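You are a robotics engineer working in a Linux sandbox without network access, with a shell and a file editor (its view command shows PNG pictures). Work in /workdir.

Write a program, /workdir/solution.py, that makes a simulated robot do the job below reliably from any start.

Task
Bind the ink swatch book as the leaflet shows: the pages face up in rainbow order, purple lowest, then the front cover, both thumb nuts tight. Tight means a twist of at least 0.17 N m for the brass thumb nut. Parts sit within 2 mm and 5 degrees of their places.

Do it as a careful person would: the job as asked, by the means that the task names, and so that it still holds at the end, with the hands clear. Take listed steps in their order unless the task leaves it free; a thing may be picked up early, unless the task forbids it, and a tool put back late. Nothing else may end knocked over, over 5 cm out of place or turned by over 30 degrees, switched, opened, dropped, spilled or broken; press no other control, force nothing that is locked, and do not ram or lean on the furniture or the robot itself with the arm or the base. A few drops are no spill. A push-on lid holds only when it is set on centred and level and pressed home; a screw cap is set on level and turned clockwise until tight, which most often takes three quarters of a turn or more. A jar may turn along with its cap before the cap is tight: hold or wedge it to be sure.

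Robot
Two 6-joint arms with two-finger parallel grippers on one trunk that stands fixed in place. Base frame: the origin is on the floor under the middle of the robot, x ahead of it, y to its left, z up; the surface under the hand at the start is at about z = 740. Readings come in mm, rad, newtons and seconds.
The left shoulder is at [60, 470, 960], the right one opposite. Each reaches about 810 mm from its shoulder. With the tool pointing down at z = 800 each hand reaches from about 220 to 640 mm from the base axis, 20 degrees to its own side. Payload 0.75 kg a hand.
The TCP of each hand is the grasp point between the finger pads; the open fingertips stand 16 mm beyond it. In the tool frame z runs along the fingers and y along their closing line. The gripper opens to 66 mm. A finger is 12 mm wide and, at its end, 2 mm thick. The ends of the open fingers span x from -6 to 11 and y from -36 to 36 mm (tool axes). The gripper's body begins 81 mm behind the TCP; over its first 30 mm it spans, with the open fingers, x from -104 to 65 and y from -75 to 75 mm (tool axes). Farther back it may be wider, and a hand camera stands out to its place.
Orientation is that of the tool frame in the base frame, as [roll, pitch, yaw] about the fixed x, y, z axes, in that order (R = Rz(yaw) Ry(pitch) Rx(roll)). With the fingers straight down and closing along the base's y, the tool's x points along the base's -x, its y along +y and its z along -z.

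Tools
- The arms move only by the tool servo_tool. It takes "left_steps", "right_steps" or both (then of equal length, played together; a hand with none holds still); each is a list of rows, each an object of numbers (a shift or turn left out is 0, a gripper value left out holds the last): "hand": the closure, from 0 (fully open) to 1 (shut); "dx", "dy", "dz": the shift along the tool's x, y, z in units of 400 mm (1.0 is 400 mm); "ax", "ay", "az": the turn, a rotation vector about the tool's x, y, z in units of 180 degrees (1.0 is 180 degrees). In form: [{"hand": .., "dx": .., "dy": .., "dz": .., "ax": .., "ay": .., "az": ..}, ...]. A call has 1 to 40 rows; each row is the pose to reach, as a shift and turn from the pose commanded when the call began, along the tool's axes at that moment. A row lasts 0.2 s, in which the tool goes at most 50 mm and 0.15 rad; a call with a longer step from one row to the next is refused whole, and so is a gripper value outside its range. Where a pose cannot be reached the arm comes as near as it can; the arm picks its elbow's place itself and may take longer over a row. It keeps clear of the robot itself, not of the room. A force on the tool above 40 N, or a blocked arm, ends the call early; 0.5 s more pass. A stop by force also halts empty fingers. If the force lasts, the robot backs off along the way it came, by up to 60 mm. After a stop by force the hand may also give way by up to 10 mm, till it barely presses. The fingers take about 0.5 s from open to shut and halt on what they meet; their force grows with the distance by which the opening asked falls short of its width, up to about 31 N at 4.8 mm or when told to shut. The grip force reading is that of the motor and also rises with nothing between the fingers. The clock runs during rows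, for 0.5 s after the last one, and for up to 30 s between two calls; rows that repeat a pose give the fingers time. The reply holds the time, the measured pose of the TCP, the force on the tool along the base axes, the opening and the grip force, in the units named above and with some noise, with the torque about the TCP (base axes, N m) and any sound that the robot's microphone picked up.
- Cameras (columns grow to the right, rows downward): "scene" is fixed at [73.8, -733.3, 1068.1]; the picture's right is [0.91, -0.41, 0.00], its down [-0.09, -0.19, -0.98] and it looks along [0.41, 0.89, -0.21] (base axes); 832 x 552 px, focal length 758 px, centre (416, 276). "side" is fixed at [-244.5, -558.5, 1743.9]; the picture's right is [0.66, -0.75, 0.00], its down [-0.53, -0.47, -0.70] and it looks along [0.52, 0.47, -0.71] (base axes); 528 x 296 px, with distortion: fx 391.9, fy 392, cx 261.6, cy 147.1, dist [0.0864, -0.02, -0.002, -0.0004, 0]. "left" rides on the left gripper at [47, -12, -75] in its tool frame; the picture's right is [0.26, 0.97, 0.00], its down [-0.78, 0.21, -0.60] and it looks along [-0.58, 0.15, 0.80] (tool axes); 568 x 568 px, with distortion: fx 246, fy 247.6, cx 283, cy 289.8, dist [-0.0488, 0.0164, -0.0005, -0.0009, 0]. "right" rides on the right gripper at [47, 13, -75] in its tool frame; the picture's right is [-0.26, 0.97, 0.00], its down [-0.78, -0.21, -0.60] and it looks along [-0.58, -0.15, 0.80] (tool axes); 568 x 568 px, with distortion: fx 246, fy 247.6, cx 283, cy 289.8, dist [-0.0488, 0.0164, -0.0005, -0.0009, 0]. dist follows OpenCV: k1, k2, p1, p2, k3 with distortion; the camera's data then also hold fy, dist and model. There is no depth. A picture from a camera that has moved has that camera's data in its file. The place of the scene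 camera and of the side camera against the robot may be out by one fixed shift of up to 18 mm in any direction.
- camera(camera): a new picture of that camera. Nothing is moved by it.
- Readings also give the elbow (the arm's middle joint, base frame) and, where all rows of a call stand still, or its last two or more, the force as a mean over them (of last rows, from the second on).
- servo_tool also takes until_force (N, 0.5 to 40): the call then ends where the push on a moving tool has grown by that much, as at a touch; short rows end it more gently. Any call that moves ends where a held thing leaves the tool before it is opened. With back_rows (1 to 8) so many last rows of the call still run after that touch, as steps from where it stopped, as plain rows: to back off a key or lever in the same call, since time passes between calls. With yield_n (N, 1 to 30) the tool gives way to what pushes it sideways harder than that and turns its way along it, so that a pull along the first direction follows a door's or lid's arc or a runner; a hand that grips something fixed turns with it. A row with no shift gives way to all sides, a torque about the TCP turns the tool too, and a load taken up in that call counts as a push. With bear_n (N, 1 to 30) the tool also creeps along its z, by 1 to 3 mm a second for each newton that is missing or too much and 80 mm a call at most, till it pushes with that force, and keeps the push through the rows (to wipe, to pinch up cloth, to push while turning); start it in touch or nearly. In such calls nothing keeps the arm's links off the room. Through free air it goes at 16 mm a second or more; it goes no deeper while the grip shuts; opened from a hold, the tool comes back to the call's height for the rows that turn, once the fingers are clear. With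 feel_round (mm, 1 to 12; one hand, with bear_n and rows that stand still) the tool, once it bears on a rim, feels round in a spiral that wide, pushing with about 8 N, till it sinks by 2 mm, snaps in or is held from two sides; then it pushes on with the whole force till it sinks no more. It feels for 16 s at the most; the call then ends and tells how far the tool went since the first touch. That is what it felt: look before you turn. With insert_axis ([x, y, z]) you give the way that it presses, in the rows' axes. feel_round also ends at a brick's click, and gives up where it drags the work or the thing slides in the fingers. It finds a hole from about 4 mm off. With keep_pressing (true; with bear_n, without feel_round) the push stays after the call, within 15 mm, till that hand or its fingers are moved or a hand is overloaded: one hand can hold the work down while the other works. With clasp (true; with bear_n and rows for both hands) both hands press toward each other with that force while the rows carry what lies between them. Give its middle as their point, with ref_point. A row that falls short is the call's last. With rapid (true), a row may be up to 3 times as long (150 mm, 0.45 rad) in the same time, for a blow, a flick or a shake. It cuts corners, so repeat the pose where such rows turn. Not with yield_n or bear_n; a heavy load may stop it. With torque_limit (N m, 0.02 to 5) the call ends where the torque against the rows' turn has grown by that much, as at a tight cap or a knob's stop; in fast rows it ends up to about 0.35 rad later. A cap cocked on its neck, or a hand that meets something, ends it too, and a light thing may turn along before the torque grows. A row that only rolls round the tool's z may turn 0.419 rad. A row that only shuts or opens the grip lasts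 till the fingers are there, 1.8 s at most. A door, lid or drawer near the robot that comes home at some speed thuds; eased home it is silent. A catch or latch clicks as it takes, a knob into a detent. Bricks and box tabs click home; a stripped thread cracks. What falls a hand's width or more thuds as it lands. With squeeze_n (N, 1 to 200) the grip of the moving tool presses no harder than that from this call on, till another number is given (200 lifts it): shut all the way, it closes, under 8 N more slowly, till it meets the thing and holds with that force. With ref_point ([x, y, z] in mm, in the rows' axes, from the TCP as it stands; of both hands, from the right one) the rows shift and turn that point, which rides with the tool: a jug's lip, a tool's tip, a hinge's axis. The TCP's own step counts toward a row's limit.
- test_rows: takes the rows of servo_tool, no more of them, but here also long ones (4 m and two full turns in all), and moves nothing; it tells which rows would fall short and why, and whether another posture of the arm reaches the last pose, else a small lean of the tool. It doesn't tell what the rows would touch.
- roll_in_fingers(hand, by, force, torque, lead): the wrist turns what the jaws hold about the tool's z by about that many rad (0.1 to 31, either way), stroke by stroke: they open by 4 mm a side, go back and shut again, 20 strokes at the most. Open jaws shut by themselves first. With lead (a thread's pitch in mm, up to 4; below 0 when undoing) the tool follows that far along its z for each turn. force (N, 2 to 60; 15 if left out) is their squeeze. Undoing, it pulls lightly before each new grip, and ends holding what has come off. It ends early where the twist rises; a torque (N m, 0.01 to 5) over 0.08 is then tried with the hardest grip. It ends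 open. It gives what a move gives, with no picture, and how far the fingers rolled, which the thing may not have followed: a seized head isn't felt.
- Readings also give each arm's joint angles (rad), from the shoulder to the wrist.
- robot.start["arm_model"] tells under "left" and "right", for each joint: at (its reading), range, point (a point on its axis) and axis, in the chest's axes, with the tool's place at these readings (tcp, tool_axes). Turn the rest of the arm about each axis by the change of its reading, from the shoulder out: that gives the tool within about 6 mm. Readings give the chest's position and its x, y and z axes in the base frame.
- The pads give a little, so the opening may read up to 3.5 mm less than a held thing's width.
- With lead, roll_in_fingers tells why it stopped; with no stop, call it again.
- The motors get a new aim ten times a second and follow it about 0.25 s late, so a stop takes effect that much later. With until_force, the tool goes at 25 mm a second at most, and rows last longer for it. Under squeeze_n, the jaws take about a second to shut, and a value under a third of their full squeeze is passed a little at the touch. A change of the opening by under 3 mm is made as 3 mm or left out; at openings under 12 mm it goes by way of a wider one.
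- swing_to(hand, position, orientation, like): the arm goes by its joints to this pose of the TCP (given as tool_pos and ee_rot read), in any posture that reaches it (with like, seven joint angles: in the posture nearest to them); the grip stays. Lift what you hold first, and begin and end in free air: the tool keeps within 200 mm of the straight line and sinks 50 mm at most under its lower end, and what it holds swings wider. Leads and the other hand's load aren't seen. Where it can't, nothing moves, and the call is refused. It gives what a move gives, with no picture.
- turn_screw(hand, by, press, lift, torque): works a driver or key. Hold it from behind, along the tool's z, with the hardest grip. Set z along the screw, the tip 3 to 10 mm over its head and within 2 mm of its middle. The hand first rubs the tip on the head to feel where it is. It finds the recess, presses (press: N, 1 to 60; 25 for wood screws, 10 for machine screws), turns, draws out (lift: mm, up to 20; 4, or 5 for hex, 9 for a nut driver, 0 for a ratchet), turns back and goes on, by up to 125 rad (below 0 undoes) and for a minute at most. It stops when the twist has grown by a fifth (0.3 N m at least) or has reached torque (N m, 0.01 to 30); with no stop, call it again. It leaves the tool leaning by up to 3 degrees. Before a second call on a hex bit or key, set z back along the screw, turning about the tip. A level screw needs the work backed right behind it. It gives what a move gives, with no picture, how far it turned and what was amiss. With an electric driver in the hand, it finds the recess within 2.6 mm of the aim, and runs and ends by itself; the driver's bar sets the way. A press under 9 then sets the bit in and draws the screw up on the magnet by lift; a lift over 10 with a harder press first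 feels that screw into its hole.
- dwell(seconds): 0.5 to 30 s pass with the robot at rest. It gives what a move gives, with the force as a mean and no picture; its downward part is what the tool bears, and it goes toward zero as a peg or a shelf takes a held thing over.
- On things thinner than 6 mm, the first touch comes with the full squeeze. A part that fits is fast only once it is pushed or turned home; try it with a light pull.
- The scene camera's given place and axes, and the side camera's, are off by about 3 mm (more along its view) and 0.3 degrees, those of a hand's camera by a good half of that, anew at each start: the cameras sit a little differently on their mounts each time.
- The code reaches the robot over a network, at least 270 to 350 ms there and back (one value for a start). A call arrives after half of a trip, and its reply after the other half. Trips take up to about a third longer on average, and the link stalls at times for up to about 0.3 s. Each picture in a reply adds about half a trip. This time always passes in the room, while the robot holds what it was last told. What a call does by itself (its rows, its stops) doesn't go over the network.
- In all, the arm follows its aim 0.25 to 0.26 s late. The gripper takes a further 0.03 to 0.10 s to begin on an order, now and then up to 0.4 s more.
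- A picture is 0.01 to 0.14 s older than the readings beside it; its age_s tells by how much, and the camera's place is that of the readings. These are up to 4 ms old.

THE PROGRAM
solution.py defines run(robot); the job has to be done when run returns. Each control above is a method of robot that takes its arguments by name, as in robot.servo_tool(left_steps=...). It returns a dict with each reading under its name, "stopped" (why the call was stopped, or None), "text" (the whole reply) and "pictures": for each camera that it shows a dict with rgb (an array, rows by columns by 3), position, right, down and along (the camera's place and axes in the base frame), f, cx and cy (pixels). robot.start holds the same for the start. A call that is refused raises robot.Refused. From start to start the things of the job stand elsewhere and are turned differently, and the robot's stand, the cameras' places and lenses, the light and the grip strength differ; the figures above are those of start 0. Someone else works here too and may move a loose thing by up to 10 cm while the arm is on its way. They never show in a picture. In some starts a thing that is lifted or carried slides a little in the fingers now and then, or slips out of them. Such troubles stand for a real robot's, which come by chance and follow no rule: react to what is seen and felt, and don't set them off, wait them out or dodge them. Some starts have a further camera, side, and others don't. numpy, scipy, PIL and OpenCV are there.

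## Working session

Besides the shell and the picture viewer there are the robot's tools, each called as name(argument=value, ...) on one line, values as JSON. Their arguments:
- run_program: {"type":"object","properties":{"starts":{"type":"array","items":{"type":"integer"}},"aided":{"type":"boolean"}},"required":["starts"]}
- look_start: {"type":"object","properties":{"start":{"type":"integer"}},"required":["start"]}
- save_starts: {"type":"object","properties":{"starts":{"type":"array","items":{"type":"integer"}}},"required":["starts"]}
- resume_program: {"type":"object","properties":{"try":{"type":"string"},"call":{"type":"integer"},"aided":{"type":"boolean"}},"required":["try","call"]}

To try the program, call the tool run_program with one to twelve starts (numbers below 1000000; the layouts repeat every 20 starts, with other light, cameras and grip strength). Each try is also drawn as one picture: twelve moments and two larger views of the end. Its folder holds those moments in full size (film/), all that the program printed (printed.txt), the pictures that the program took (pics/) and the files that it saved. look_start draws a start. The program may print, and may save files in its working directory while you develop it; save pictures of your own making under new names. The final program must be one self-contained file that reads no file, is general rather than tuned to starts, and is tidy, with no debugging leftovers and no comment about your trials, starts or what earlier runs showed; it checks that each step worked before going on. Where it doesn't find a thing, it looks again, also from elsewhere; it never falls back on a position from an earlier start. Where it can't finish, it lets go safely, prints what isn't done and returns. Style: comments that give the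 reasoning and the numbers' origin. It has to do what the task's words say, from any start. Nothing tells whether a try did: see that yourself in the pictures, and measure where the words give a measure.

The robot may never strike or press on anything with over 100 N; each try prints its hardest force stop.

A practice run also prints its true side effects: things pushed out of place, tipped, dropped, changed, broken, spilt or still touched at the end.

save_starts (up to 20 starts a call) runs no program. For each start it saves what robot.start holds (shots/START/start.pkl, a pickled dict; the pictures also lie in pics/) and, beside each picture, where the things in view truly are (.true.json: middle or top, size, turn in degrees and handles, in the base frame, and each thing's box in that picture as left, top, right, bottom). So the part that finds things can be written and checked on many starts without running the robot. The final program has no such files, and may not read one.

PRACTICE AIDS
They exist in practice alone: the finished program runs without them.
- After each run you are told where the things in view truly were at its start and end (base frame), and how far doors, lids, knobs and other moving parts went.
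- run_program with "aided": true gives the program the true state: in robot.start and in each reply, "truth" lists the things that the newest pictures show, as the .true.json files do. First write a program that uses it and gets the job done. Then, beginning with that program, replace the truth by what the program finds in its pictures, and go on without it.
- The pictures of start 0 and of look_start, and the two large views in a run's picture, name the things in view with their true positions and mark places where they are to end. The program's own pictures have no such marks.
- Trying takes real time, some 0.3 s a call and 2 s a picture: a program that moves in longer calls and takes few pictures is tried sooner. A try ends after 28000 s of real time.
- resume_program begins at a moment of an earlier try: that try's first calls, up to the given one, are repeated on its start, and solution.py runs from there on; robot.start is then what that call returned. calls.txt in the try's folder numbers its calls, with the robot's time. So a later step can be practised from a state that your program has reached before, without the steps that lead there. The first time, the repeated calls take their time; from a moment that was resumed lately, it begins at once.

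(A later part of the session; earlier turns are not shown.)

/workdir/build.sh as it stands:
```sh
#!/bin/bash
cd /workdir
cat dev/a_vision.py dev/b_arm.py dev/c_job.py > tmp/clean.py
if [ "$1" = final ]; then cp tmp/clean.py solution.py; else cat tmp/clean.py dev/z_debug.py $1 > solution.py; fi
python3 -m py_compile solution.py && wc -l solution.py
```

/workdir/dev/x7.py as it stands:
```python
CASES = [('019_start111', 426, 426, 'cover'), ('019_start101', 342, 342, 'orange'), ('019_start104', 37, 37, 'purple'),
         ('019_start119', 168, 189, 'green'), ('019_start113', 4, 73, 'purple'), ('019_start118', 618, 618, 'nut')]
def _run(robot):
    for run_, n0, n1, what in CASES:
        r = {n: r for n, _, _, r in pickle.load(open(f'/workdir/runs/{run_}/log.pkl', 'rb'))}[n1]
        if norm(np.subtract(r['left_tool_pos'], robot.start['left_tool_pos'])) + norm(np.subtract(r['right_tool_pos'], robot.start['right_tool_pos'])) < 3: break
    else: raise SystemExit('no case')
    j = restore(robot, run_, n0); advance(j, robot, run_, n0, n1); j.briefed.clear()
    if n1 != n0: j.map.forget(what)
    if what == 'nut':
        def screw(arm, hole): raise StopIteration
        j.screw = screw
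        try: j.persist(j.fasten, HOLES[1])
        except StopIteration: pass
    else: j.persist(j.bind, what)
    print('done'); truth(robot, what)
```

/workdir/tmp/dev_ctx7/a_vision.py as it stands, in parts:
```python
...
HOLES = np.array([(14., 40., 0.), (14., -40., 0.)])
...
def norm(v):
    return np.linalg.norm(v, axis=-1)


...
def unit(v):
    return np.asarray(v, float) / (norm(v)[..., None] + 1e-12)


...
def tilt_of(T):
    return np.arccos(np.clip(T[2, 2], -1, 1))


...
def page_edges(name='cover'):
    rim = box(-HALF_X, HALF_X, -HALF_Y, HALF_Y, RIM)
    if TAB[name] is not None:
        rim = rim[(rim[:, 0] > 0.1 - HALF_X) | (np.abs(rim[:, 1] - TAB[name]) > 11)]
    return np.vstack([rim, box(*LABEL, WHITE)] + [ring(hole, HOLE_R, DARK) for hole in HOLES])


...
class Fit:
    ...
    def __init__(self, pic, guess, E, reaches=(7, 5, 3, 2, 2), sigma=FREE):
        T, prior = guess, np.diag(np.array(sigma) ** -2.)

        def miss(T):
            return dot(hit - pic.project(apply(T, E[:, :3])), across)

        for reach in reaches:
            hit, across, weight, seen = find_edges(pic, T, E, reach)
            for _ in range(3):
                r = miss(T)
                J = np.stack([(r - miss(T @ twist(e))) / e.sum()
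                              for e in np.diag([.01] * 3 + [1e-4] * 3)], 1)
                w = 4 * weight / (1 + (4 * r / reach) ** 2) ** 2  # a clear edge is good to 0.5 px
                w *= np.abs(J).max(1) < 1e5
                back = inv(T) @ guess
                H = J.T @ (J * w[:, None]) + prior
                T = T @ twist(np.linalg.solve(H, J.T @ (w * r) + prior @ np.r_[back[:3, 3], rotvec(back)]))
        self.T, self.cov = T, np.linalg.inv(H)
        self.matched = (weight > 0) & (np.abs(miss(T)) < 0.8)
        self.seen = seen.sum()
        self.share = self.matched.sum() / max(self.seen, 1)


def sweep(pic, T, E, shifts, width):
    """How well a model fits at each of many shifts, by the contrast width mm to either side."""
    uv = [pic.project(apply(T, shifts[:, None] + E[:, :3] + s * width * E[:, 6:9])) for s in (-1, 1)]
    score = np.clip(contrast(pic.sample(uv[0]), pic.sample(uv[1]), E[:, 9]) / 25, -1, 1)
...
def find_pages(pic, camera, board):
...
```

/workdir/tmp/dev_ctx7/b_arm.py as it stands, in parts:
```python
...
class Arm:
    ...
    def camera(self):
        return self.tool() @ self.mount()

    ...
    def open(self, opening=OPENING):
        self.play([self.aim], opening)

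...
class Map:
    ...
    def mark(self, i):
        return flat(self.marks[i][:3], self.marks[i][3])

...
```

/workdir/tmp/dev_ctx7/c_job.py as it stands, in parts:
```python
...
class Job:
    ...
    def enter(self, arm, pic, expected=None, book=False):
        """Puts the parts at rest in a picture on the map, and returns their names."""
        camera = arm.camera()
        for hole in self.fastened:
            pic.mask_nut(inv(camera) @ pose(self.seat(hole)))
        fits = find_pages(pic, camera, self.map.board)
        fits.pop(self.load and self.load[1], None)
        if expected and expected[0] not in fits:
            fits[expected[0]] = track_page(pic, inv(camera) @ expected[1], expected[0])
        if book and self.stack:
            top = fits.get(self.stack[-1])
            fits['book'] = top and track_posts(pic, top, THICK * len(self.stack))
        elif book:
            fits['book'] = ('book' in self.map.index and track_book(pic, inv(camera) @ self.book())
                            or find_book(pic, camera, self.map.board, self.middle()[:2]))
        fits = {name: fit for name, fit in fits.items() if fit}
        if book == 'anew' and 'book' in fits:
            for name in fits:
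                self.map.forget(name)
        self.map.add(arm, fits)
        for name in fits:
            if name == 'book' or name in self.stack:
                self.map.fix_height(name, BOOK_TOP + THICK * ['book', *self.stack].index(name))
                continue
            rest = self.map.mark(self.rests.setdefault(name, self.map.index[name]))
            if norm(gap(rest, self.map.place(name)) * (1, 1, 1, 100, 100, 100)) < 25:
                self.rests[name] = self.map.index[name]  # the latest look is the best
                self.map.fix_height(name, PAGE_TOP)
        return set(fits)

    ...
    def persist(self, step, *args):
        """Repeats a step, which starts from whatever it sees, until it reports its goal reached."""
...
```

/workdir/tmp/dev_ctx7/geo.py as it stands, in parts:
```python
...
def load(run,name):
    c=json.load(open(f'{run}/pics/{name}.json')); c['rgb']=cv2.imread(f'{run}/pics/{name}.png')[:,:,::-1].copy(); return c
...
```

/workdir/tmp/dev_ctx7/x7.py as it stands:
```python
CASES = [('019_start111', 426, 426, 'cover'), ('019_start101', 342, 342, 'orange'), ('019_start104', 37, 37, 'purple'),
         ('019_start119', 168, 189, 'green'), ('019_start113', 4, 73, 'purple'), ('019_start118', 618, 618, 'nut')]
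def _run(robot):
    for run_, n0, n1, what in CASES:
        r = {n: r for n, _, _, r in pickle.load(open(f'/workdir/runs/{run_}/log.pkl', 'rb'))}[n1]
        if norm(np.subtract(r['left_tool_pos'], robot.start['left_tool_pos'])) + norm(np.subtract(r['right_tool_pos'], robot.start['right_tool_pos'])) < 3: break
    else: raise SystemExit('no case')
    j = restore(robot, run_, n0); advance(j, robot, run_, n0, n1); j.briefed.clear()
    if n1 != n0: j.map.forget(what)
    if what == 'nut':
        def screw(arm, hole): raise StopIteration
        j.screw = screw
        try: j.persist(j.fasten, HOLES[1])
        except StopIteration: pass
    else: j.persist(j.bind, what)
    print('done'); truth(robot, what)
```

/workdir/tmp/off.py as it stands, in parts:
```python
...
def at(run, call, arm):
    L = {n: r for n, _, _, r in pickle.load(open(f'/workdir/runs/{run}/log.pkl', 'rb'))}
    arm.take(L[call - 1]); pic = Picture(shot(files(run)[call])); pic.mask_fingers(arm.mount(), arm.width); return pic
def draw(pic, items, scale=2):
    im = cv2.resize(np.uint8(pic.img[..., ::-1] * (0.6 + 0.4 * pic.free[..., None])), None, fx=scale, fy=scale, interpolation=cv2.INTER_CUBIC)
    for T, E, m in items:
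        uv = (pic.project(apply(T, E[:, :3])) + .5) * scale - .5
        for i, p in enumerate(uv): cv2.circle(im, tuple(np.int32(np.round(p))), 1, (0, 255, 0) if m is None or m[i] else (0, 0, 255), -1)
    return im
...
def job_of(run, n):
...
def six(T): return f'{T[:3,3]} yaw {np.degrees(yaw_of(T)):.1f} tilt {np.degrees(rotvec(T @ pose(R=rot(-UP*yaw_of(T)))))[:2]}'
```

View /workdir/tmp/a.png

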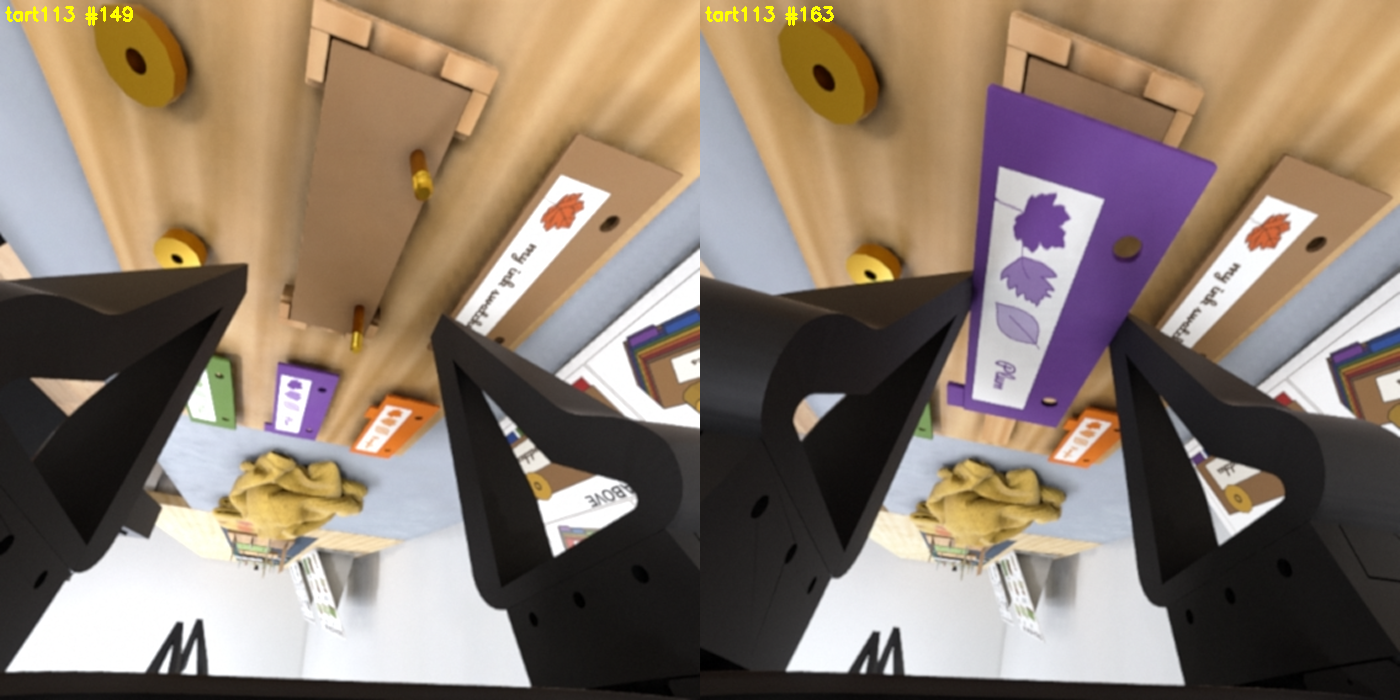

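```bash
cd /workdir && cat > tmp/t40.py <<'E'
from off import *
run='023_start113'
import os
sts=sorted(int(f.split('state')[1][:-4]) for f in glob.glob(f'/workdir/runs/{run}/state*.pkl')); print(sts)
j=job_of(run,sts[-1]); arm=j.arms[0]
ims=[]
for c in (146,149,163):
    pic=at(run,c,arm); cam=arm.camera()
    fits=find_pages(pic,cam,j.map.board)
    for n,f in fits.items(): print(c,n,round(f.share,2),f.seen,six(cam@f.T),'sd',np.sqrt(np.diag(f.cov))*[1,1,1,57,57,57], 'd',norm(f.T[:3,3]))
    ims.append(draw(pic,[(f.T,page_edges(),f.matched) for f in fits.values()],3)[100:1100,700:1700])
cv2.imwrite('tmp/a.png',np.hstack(ims[1:]))
E
PYTHONPATH=tmp python3 tmp/t40.py
```

```text
Traceback (most recent call last):
  File "/workdir/tmp/t40.py", line 1, in <module>
    from off import *
  File "/workdir/tmp/off.py", line 2, in <module>
    import sys, json, pickle, glob, cv2, numpy as np
ModuleNotFoundError: No module named 'cv2'
```

View /workdir/tmp/a.png

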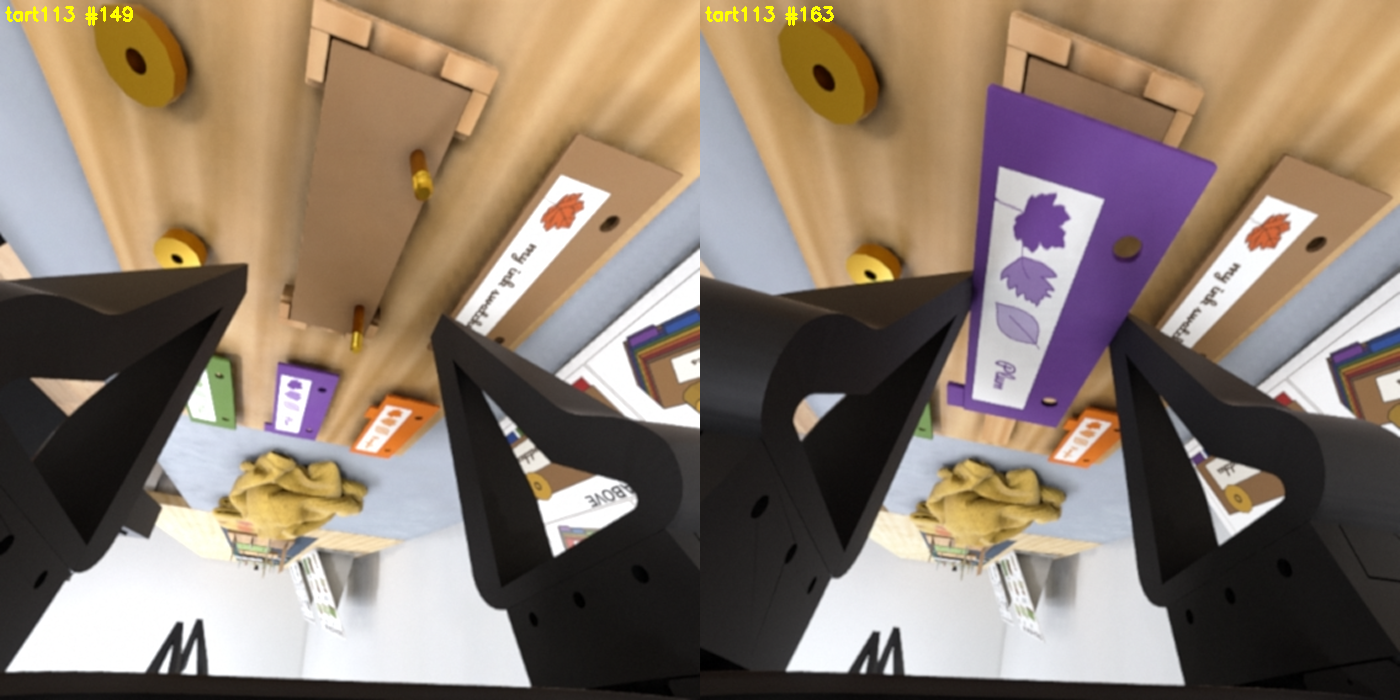

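```bash
cd /workdir && python3 tmp/t40.py
```

```text
[140, 172]
146 red 0.95 169 [423.29 319.88 766.97] yaw -0.5 tilt [-0.46  1.16] sd [0.16 0.65 0.53 0.16 0.4  0.09] d 257.0908764261851
146 cover 0.91 191 [512.86 131.6  767.06] yaw -1.2 tilt [-0.92 -0.02] sd [0.32 0.18 0.36 0.43 0.23 0.38] d 206.66800086812546
149 purple 0.96 249 [417.54 -44.59 765.25] yaw 0.2 tilt [-0.13 -0.26] sd [0.06 0.58 0.31 0.14 0.52 0.09] d 286.0597454157279
149 cover 0.96 150 [515.21 131.56 765.11] yaw -0.8 tilt [-0.19 -1.48] sd [0.5  0.1  0.71 0.28 0.41 0.19] d 186.97711383734367
163 cover 0.97 119 [506.62 134.03 775.85] yaw -1.0 tilt [-0.2   4.08] sd [1.78 0.46 1.86 0.27 0.99 0.27] d 168.0412582827648
```

View /workdir/tmp/a.png

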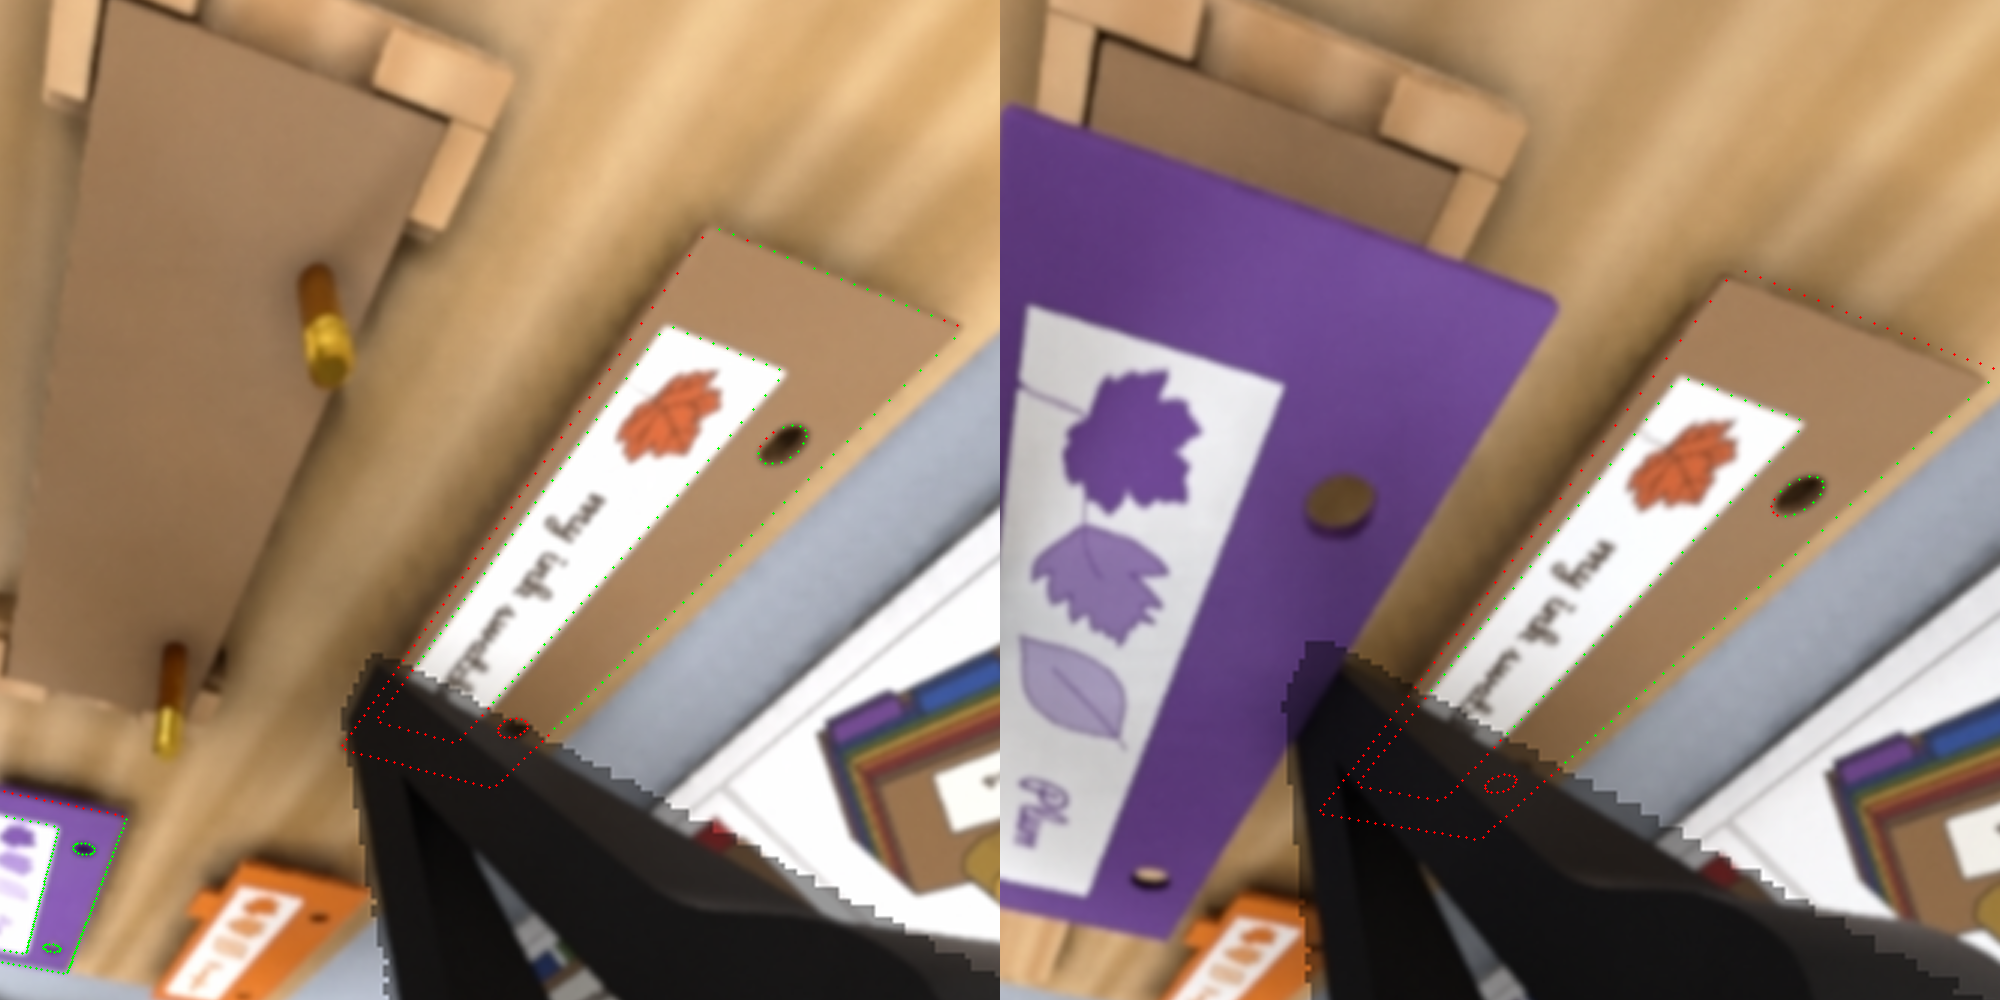

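```bash
cd /workdir && cat > tmp/t41.py <<'E'
from off import *
rows=[]
for d in sorted(glob.glob('/workdir/runs/014_*')+glob.glob('/workdir/runs/019_*')+glob.glob('/workdir/runs/02[2-5]_*')):
    run=d.split('/')[-1]
    sts=sorted(int(f.split('state')[1][:-4]) for f in glob.glob(d+'/state*.pkl'))
    j=job_of(run,sts[-1]); m=j.map
    for arm,q,e in m.sightings:
        arm.q=q; cam=arm.camera()
        for n,(i,f) in e.items():
            if n=='book' or i not in m.heights: continue
            T=cam@f.T; dist=norm(f.T[:3,3]); sd=np.sqrt(np.trace(f.cov[:3,:3]))
            dz=T[2,3]-m.board-m.heights[i]; ray=unit(T[:3,3]-cam[:3,3])
            rows.append((sd/dist,dist,dz/abs(ray[2])/dist,np.degrees(tilt_of(T)),m.heights[i]>13.5,n=='cover',sd))
R=np.array(rows,float); print(len(R))
for lo,hi in zip([0,.001,.002,.003,.004,.005,.006,.008,.01],[.001,.002,.003,.004,.005,.006,.008,.01,1]):
    s=(R[:,0]>=lo)&(R[:,0]<hi)
    if s.any(): print(lo,hi,s.sum(),'stack',int(R[s,4].sum()),'cover',int(R[s,5].sum()),'dist',np.percentile(R[s,1],[10,50,90]),'err%',100*np.percentile(abs(R[s,2]),[50,90,99,100]),'tilt',np.percentile(R[s,3],[50,90,100]))
E
python3 tmp/t41.py
```

```text
1451
0 0.001 182 stack 59 cover 13 dist [114.88 124.06 143.38] err% [0.27 0.76 1.07 1.14] tilt [0.34 0.83 2.33]
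0.001 0.002 320 stack 206 cover 91 dist [135.2  159.95 220.19] err% [0.23 0.54 1.47 2.21] tilt [0.45 1.19 2.57]
0.002 0.003 208 stack 45 cover 113 dist [174.01 257.14 315.41] err% [ 0.41  0.92  1.85 11.01] tilt [0.42 1.5  8.44]
0.003 0.004 136 stack 15 cover 85 dist [173.36 259.37 430.19] err% [0.62 1.23 2.46 3.29] tilt [0.65 1.65 4.29]
0.004 0.005 91 stack 11 cover 33 dist [172.82 288.25 460.14] err% [0.51 1.58 9.65 9.79] tilt [ 0.55  3.09 12.4 ]
0.005 0.006 115 stack 11 cover 38 dist [178.5  295.68 419.7 ] err% [ 0.53  1.56  4.82 10.26] tilt [0.46 1.43 3.61]
0.006 0.008 202 stack 32 cover 53 dist [261.74 291.26 424.26] err% [1.02 3.13 7.01 9.88] tilt [0.4  1.19 5.33]
0.008 0.01 93 stack 18 cover 34 dist [207.73 297.54 364.24] err% [ 1.67  4.47 10.62 11.07] tilt [ 0.59  2.46 16.19]
0.01 1 104 stack 20 cover 46 dist [163.76 273.47 473.48] err% [ 3.03  8.2  37.47 37.59] tilt [ 1.44  5.12 30.52]
```

```bash
cd /workdir && python3 - <<'E'
import re
p='dev/c_job.py'; s=open(p).read()
s=s.replace("""        fits = find_pages(pic, camera, self.map.board)
        fits.pop(self.load and self.load[1], None)
""","""        # A vague fit, as of a page with one end hidden, may be 10 % off and must not move a mark.
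        fits = {name: fit for name, fit in find_pages(pic, camera, self.map.board).items()
                if name not in self.map.index or fit.doubt() < 0.008}
        fits.pop(self.load and self.load[1], None)
""")
open(p,'w').write(s)
p='dev/a_vision.py'; s=open(p).read()
s=s.replace("""        self.share = self.matched.sum() / max(self.seen, 1)
""","""        self.share = self.matched.sum() / max(self.seen, 1)

    def doubt(self):
        \"\"\"The uncertainty of the fitted place, as a share of its distance.\"\"\"
        return np.sqrt(np.trace(self.cov[:3, :3])) / norm(self.T[:3, 3])
""")
open(p,'w').write(s)
E
./build.sh dev/x7.py
```

```text
1599 solution.py
```

resume_program(try="019_start101", call=342, aided=true)

```text
start 101: the program ran to its end; ended at 821 s after 60 calls; force stops 0; side effects: none; picture: runs/026_start101/film.png
truly, at the start (base frame, mm): purple swatch page middle [416.0, -55.0, 761.0], turned -90.0 degrees; blue swatch page middle [504.0, 325.0, 761.0], turned -90.0 degrees; green swatch page middle [328.0, -55.0, 761.0], turned -90.0 degrees; yellow swatch page middle [328.0, 325.0, 761.0], turned -90.0 degrees; orange swatch page middle [504.0, -55.0, 761.0], turned -90.0 degrees; red swatch page middle [416.0, 325.0, 761.0], turned -90.0 degrees; front cover middle [512.0, 135.0, 761.0], turned -90.0 degrees; brass thumb nut middle [332.0, 175.0, 757.0], turned -90.0 degrees; brass thumb nut middle [332.0, 95.0, 757.0], turned -90.0 degrees; back cover with posts middle [420.0, 135.0, 780.0], turned -90.0 degrees; swatch book board middle [420.0, 135.0, 753.0], turned -90.0 degrees; leaf-stamped t-shirt middle [448.0, -306.0, 770.0], its own corners (two of the hem, then the upper outer ends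) [[467.0, -258.0, 742.0], [462.0, -323.0, 741.0], [465.0, -390.0, 741.0], [409.0, -244.0, 741.0]], the middle of its top edge [437.0, -359.0, 767.0], 21% lying open; leaflet middle [676.0, 138.0, 873.0], turned -92.0 degrees
truly, at the end (base frame, mm): purple swatch page middle [416.0, 136.0, 767.0], turned -90.0 degrees; blue swatch page middle [416.0, 135.0, 770.0], turned -89.0 degrees; green swatch page middle [416.0, 135.0, 773.0], turned -89.0 degrees; yellow swatch page middle [417.0, 135.0, 776.0], turned -90.0 degrees; orange swatch page middle [416.0, 135.0, 779.0], turned -90.0 degrees; red swatch page middle [415.0, 326.0, 761.0], turned -90.0 degrees; front cover middle [512.0, 136.0, 761.0], turned -90.0 degrees; brass thumb nut middle [332.0, 175.0, 757.0], turned -90.0 degrees; brass thumb nut middle [332.0, 95.0, 757.0], turned -90.0 degrees; back cover with posts middle [420.0, 135.0, 780.0], turned -90.0 degrees; swatch book board middle [420.0, 135.0, 753.0], turned -90.0 degrees; leaf-stamped t-shirt middle [448.0, -306.0, 770.0], its own corners (two of the hem, then the upper outer ends) [[467.0, -258.0, 742.0], [462.0, -323.0, 741.0], [465.0, -390.0, 741.0], [409.0, -244.0, 741.0]], the middle of its top edge [437.0, -359.0, 767.0], 21% lying open; leaflet middle [676.0, 138.0, 873.0], turned -92.0 degrees; folded yellow t-shirt middle [400.0, -615.0, 771.0], turned -89.0 degrees; folded yellow t-shirt middle [410.0, -611.0, 750.0], turned -91.0 degrees
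done
```

```bash
cd /workdir && cut -c1-230 runs/026_start101/dbg.txt | grep -v "picture\|approach" | head -70
```

```text
[   0.0] CHECKPOINT 0
[   0.0] BIND orange [472.04 -39.04 760.03] yaw -0.2 tilt [-0.12 11.07] book [427.11 139.7  767.38] yaw 0.5 tilt [0. 0.]
[   0.0]   plan left [ 1. 52. 12.  0.] relay [340.92 -49.8  765.09] yaw 0.1 tilt [0. 0.]
[ 710.1]     saw orange(0.98,[0.2 0.  3. ]) | marks 25
[ 725.5]   lower 5.3 went [ 0.34  0.01 -4.47 -0.13 -0.11  0.13] #352 F [1.0, -0.2, 7.4] M [0.17, -0.21, 0.08] w 65.6 g 0.1
[ 728.0]   shut went [ 1.56  0.92 -0.12  0.14  0.12 -0.04] #353 F [1.6, 1.0, 5.8] M [0.0, -0.04, 0.03] w 47.0 g 9.5
[ 731.3]     saw  | marks 25
[ 731.3]   held [474.89 -37.23 796.64] yaw -1.0 tilt [ 1.24 10.91] slip [-0.48 -1.75 -1.37  0.09 -0.18 -1.27]
[ 741.6]   lower 5.6 went [ 0.19  0.57 -5.69 -0.02  0.03  0.06] #360 F [0.4, 0.5, 1.9] M [0.13, 0.02, 0.0] w 47.0 g 9.8
[ 742.8]   open went [ 0.5   0.51 -0.4   0.01  0.   -0.12] #361 F [-0.4, -0.7, 3.4] M [0.08, 0.11, 0.03] w 65.9 g 0.0
[ 746.0]     saw orange(0.94,[-0.   0.2  0.2]) | marks 26
[ 746.0] CHECKPOINT 364
[ 746.0] BIND orange [341.41 -50.13 765.08] yaw 0.4 tilt [0. 0.] book [427.27 139.67 767.42] yaw 0.5 tilt [0. 0.]
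[ 746.0]   plan left [1. 4. 3. 0.] relay False
[ 746.0]   rehearse
[ 752.1]     saw yellow(0.94,[-0.1  0.   0.1]) book(0.46,[-0.2  0.2 -0. ]) | marks 26
[ 757.0]     saw cover(0.90,[-0.5 -0.1  0.7]) red(0.86,[-0.4 -2.3  2.3]) yellow(0.95,[-0.   0.3  0.1]) book(0.44,[ 0.3 -0.2 -0.1]) | marks 26
[ 763.1]     saw yellow(0.91,[ 0.2 -0.1  0.4]) book(0.22,[ 1.3 -0.5  0.4]) | marks 26
[ 770.0]     saw orange(0.93,[ 0.1 -0.2 -0. ]) | marks 26
[ 779.4]   lower 3.6 went [-0.29  1.26 -5.01  0.17  0.13 -0.05] #381 F [0.6, -0.9, 0.2] M [0.06, 0.03, 0.0] w 65.9 g 0.1
[ 782.0]   shut went [-0.08  0.98 -2.11  0.23 -0.22 -0.12] #382 F [-1.1, 1.6, 4.5] M [-0.01, 0.06, 0.0] w 47.4 g 9.7
[ 785.2]     saw  | marks 26
[ 785.2]   held [343.12 -50.3  804.97] yaw 0.2 tilt [0.56 1.05] slip [ 0.27 -2.7   3.59 -0.41  0.84  0.02]
[ 794.5]     saw  | marks 26
[ 794.5]   held [425.84 140.51 818.42] yaw 0.2 tilt [-0.46 -0.16] slip [-0.01  0.11  0.02 -0.03 -0.09 -0.  ]
[ 811.4]   lower 10.2 went [  0.46  -0.73 -10.83  -0.15   0.15   0.01] #394 F [0.5, -0.1, 1.1] M [0.06, 0.06, -0.02] w 47.4 g 9.9
[ 812.7]     saw  | marks 26
[ 812.7]   held [428.05 139.5  796.31] yaw 0.5 tilt [-0.24  0.05] slip [-0.01 -0.05 -0.04  0.03 -0.02 -0.  ]
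[ 814.9]   lower 7.3 went [ 0.15  0.17 -6.98  0.08  0.08  0.06] #397 F [-0.5, -1.1, 1.2] M [0.07, 0.05, -0.01] w 47.4 g 10.1
[ 816.1]   open went [-0.2   0.1  -0.3  -0.    0.   -0.01] #398 F [-0.1, 0.6, 1.4] M [-0.02, 0.02, -0.01] w 65.9 g 0.0
[ 819.4]     saw orange(0.90,[ 0.  -0.   0.2]) | marks 27
[ 819.4] CHECKPOINT 401
[ 819.4] BIND orange [428.17 139.77 782.9 ] yaw 0.4 tilt [0. 0.] book [427.86 139.48 767.59] yaw 0.4 tilt [0. 0.]
[ 819.4] TRUTH {'name': 'orange swatch page', 'centre': [416.0, 135.0, 779.0], 'yaw': -90.0, 'tilt': 0, 'foot_top_z': [778.0, 781.0]}
[ 819.4] left [ 1.3   0.16  0.18 -4.86 -1.67  0.51] [ 0.64 -1.15  0.95] [ 0.28 -0.46  0.06 -0.38 -0.1  -0.  ]
[ 819.4] right [-0.25 -0.15 -0.5   1.64 -2.17 -3.58] [-0.64  1.15 -1.18] [-0.06 -0.17  0.03  0.09 -0.02 -0.01]
[ 819.4] rests {'green': [341.5, -50.0, 765.3], 'purple': [429.1, -50.8, 765.5], 'red': [426.5, 328.7, 765.7], 'cover': [518.8, 140.3, 765.7], 'yellow': [340.0, 328.3, 765.1], 'orange': [516.6, -48.7, 765.6], 'blue': [515.1, 329.3
[ 819.4] real 118.18563508987427 calls 60
```

resume_program(try="019_start118", call=618, aided=true)

```text
start 118: the program crashed; ended at 1317 s after 0 calls; force stops 0; side effects: none; picture: runs/027_start118/film.png
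truly, at the start (base frame, mm): purple swatch page middle [516.0, -55.0, 761.0], turned -90.0 degrees; blue swatch page middle [604.0, 325.0, 761.0], turned -90.0 degrees; green swatch page middle [428.0, -55.0, 761.0], turned -90.0 degrees; yellow swatch page middle [428.0, 325.0, 761.0], turned -90.0 degrees; orange swatch page middle [604.0, -55.0, 761.0], turned -90.0 degrees; red swatch page middle [516.0, 325.0, 761.0], turned -90.0 degrees; front cover middle [612.0, 135.0, 761.0], turned -90.0 degrees; brass thumb nut middle [432.0, 175.0, 757.0], turned -90.0 degrees; brass thumb nut middle [440.0, 82.0, 757.0], turned -56.0 degrees; leaf-stamped t-shirt middle [548.0, -306.0, 770.0], its own corners (two of the hem, then the upper outer ends) [[567.0, -258.0, 742.0], [562.0, -323.0, 741.0], [565.0, -390.0, 741.0], [509.0, -244.0, 741.0]], the middle of its top edge [537.0, -359.0, 767.0], 21% lying open; back cover with posts middle [520.0, 135.0, 780.0], turned -90.0 degrees; swatch book board middle [520.0, 135.0, 753.0], turned -90.0 degrees
truly, at the end (base frame, mm): purple swatch page middle [515.0, 136.0, 767.0], turned -90.0 degrees; blue swatch page middle [516.0, 136.0, 770.0], turned -90.0 degrees; green swatch page middle [515.0, 135.0, 773.0], turned -90.0 degrees; yellow swatch page middle [516.0, 135.0, 776.0], turned -90.0 degrees; orange swatch page middle [516.0, 135.0, 779.0], turned -90.0 degrees; red swatch page middle [516.0, 136.0, 782.0], turned -90.0 degrees; front cover middle [519.0, 136.0, 785.0], turned -90.0 degrees; brass thumb nut middle [534.0, 175.0, 800.0], turned -85.0 degrees; brass thumb nut middle [441.0, 151.0, 757.0], turned -142.0 degrees; back cover with posts middle [520.0, 135.0, 780.0], turned -90.0 degrees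; swatch book board middle [520.0, 135.0, 753.0], turned -90.0 degrees; leaf-stamped t-shirt middle [548.0, -306.0, 770.0], its own corners (two of the hem, then the upper outer ends) [[567.0, -258.0, 742.0], [562.0, -323.0, 741.0], [565.0, -390.0, 741.0], [509.0, -244.0, 741.0]], the middle of its top edge [537.0, -359.0, 767.0], 21% lying open; leaflet middle [783.0, 100.0, 873.0], turned -88.0 degrees; folded yellow t-shirt middle [500.0, -615.0, 771.0], turned -89.0 degrees; folded yellow t-shirt middle [510.0, -611.0, 750.0], turned -91.0 degrees
Traceback (most recent call last):
  File "solution.py", line 1562, in run
    try: _run(Spy(robot))
         ~~~~^^^^^^^^^^^^
  File "solution.py", line 1589, in _run
    if norm(np.subtract(r['left_tool_pos'], robot.start['left_tool_pos'])) + norm(np.subtract(r['right_tool_pos'], robot.start['right_tool_pos'])) < 3: break
                        ~^^^^^^^^^^^^^^^^^
KeyError: 'left_tool_pos'

During handling of the above exception, another exception occurred:

Traceback (most recent call last):
  File "solution.py", line 1565, in run
    j = _job[0]
        ~~~~^^^
IndexError: list index out of range
```

```bash
cd /workdir && sed -i "s/('019_start118', 618, 618, 'nut')/('019_start118', 618, 617, 'nut')/; s/if n1 != n0: j.map.forget/if n1 > n0: j.map.forget/" dev/x7.py && ./build.sh dev/x7.py
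```

```text
1599 solution.py
```

resume_program(try="019_start118", call=617, aided=true)

```text
start 118: the program crashed; ended at 1317 s after 0 calls; force stops 0; side effects: none; picture: runs/028_start118/film.png
truly, at the start (base frame, mm): purple swatch page middle [516.0, -55.0, 761.0], turned -90.0 degrees; blue swatch page middle [604.0, 325.0, 761.0], turned -90.0 degrees; green swatch page middle [428.0, -55.0, 761.0], turned -90.0 degrees; yellow swatch page middle [428.0, 325.0, 761.0], turned -90.0 degrees; orange swatch page middle [604.0, -55.0, 761.0], turned -90.0 degrees; red swatch page middle [516.0, 325.0, 761.0], turned -90.0 degrees; front cover middle [612.0, 135.0, 761.0], turned -90.0 degrees; brass thumb nut middle [432.0, 175.0, 757.0], turned -90.0 degrees; brass thumb nut middle [440.0, 82.0, 757.0], turned -56.0 degrees; leaf-stamped t-shirt middle [548.0, -306.0, 770.0], its own corners (two of the hem, then the upper outer ends) [[567.0, -258.0, 742.0], [562.0, -323.0, 741.0], [565.0, -390.0, 741.0], [509.0, -244.0, 741.0]], the middle of its top edge [537.0, -359.0, 767.0], 21% lying open; back cover with posts middle [520.0, 135.0, 780.0], turned -90.0 degrees; swatch book board middle [520.0, 135.0, 753.0], turned -90.0 degrees
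truly, at the end (base frame, mm): purple swatch page middle [515.0, 136.0, 767.0], turned -90.0 degrees; blue swatch page middle [516.0, 136.0, 770.0], turned -90.0 degrees; green swatch page middle [515.0, 135.0, 773.0], turned -90.0 degrees; yellow swatch page middle [516.0, 135.0, 776.0], turned -90.0 degrees; orange swatch page middle [516.0, 135.0, 779.0], turned -90.0 degrees; red swatch page middle [516.0, 136.0, 782.0], turned -90.0 degrees; front cover middle [519.0, 136.0, 785.0], turned -90.0 degrees; brass thumb nut middle [534.0, 175.0, 800.0], turned -85.0 degrees; brass thumb nut middle [441.0, 151.0, 757.0], turned -142.0 degrees; back cover with posts middle [520.0, 135.0, 780.0], turned -90.0 degrees; swatch book board middle [520.0, 135.0, 753.0], turned -90.0 degrees; leaf-stamped t-shirt middle [548.0, -306.0, 770.0], its own corners (two of the hem, then the upper outer ends) [[567.0, -258.0, 742.0], [562.0, -323.0, 741.0], [565.0, -390.0, 741.0], [509.0, -244.0, 741.0]], the middle of its top edge [537.0, -359.0, 767.0], 21% lying open; leaflet middle [783.0, 100.0, 873.0], turned -88.0 degrees; folded yellow t-shirt middle [500.0, -615.0, 771.0], turned -89.0 degrees; folded yellow t-shirt middle [510.0, -611.0, 750.0], turned -91.0 degrees
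Traceback (most recent call last):
  File "solution.py", line 1562, in run
    try: _run(Spy(robot))
         ~~~~^^^^^^^^^^^^
  File "solution.py", line 1596, in _run
    try: j.persist(j.fasten, HOLES[1])
         ~~~~~~~~~^^^^^^^^^^^^^^^^^^^^
  File "solution.py", line 1208, in persist
    if step(*args):
       ~~~~^^^^^^^
  File "solution.py", line 1513, in g
    if before: before(self, *a, **k)
               ~~~~~~^^^^^^^^^^^^^^^
  File "solution.py", line 1558, in <lambda>
    wrap(Job, 'fasten', lambda s, h: checkpoint(s))
                                     ~~~~~~~~~~^^^
  File "solution.py", line 1548, in checkpoint
    pickle.dump(st, open(f'state{n}.pkl', 'wb')); dbg('CHECKPOINT', n)
    ~~~~~~~~~~~^^^^^^^^^^^^^^^^^^^^^^^^^^^^^^^^^
AttributeError: Can't get local object '_run.<locals>.screw'
```

```bash
cd /workdir && python3 - <<'E'
s=open('dev/x7.py').read()
a=s.index("        def screw"); b=s.index("    else: j.persist")
s=s[:a]+"        j.persist(j.fasten, HOLES[1])\n"+s[b:]
open('dev/x7.py','w').write(s)
E
./build.sh dev/x7.py
```

```text
1596 solution.py
```

resume_program(try="019_start118", call=617, aided=true)

```text
start 118: the program crashed; ended at 2110 s after 279 calls; force stops 0; side effects: none; picture: runs/029_start118/film.png
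truly, at the start (base frame, mm): purple swatch page middle [516.0, -55.0, 761.0], turned -90.0 degrees; blue swatch page middle [604.0, 325.0, 761.0], turned -90.0 degrees; green swatch page middle [428.0, -55.0, 761.0], turned -90.0 degrees; yellow swatch page middle [428.0, 325.0, 761.0], turned -90.0 degrees; orange swatch page middle [604.0, -55.0, 761.0], turned -90.0 degrees; red swatch page middle [516.0, 325.0, 761.0], turned -90.0 degrees; front cover middle [612.0, 135.0, 761.0], turned -90.0 degrees; brass thumb nut middle [432.0, 175.0, 757.0], turned -90.0 degrees; brass thumb nut middle [440.0, 82.0, 757.0], turned -56.0 degrees; leaf-stamped t-shirt middle [548.0, -306.0, 770.0], its own corners (two of the hem, then the upper outer ends) [[567.0, -258.0, 742.0], [562.0, -323.0, 741.0], [565.0, -390.0, 741.0], [509.0, -244.0, 741.0]], the middle of its top edge [537.0, -359.0, 767.0], 21% lying open; back cover with posts middle [520.0, 135.0, 780.0], turned -90.0 degrees; swatch book board middle [520.0, 135.0, 753.0], turned -90.0 degrees
truly, at the end (base frame, mm): purple swatch page middle [515.0, 136.0, 767.0], turned -90.0 degrees; blue swatch page middle [516.0, 136.0, 770.0], turned -90.0 degrees; green swatch page middle [515.0, 135.0, 773.0], turned -90.0 degrees; yellow swatch page middle [516.0, 135.0, 776.0], turned -90.0 degrees; orange swatch page middle [516.0, 135.0, 779.0], turned -90.0 degrees; red swatch page middle [516.0, 136.0, 782.0], turned -90.0 degrees; front cover middle [519.0, 136.0, 785.0], turned -90.0 degrees; brass thumb nut middle [534.0, 175.0, 800.0], turned -85.0 degrees; brass thumb nut middle [442.0, 196.0, 762.0], turned -95.0 degrees; back cover with posts middle [520.0, 135.0, 780.0], turned -90.0 degrees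; swatch book board middle [520.0, 135.0, 753.0], turned -90.0 degrees; leaf-stamped t-shirt middle [548.0, -306.0, 770.0], its own corners (two of the hem, then the upper outer ends) [[567.0, -258.0, 742.0], [562.0, -323.0, 741.0], [565.0, -390.0, 741.0], [509.0, -244.0, 741.0]], the middle of its top edge [537.0, -359.0, 767.0], 21% lying open; folded yellow t-shirt middle [500.0, -615.0, 771.0], turned -89.0 degrees; folded yellow t-shirt middle [510.0, -611.0, 750.0], turned -91.0 degrees; leaflet middle [783.0, 100.0, 873.0], turned -88.0 degrees
Trying again: the nut no longer lies as it did
Trying again: the nut no longer lies as it did
Trying again: the nut part cannot be made out in the fingers
Trying again: the nut no longer lies as it did
Trying again: the nut part cannot be made out in the fingers
Trying again: the nut no longer lies as it did
Trying again: the nut no longer lies as it did
Trying again: the nut no longer lies as it did
Trying again: the nut no longer lies as it did
Trying again: the nut no longer lies as it did
Trying again: the nut no longer lies as it did
Traceback (most recent call last):
  File "solution.py", line 1562, in run
    try: _run(Spy(robot))
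         ~~~~^^^^^^^^^^^^
  File "solution.py", line 1594, in _run
    j.persist(j.fasten, HOLES[1])
    ~~~~~~~~~^^^^^^^^^^^^^^^^^^^^
  File "solution.py", line 1213, in persist
    raise Trouble('it failed again and again')
<run_path>.Trouble: it failed again and again
```

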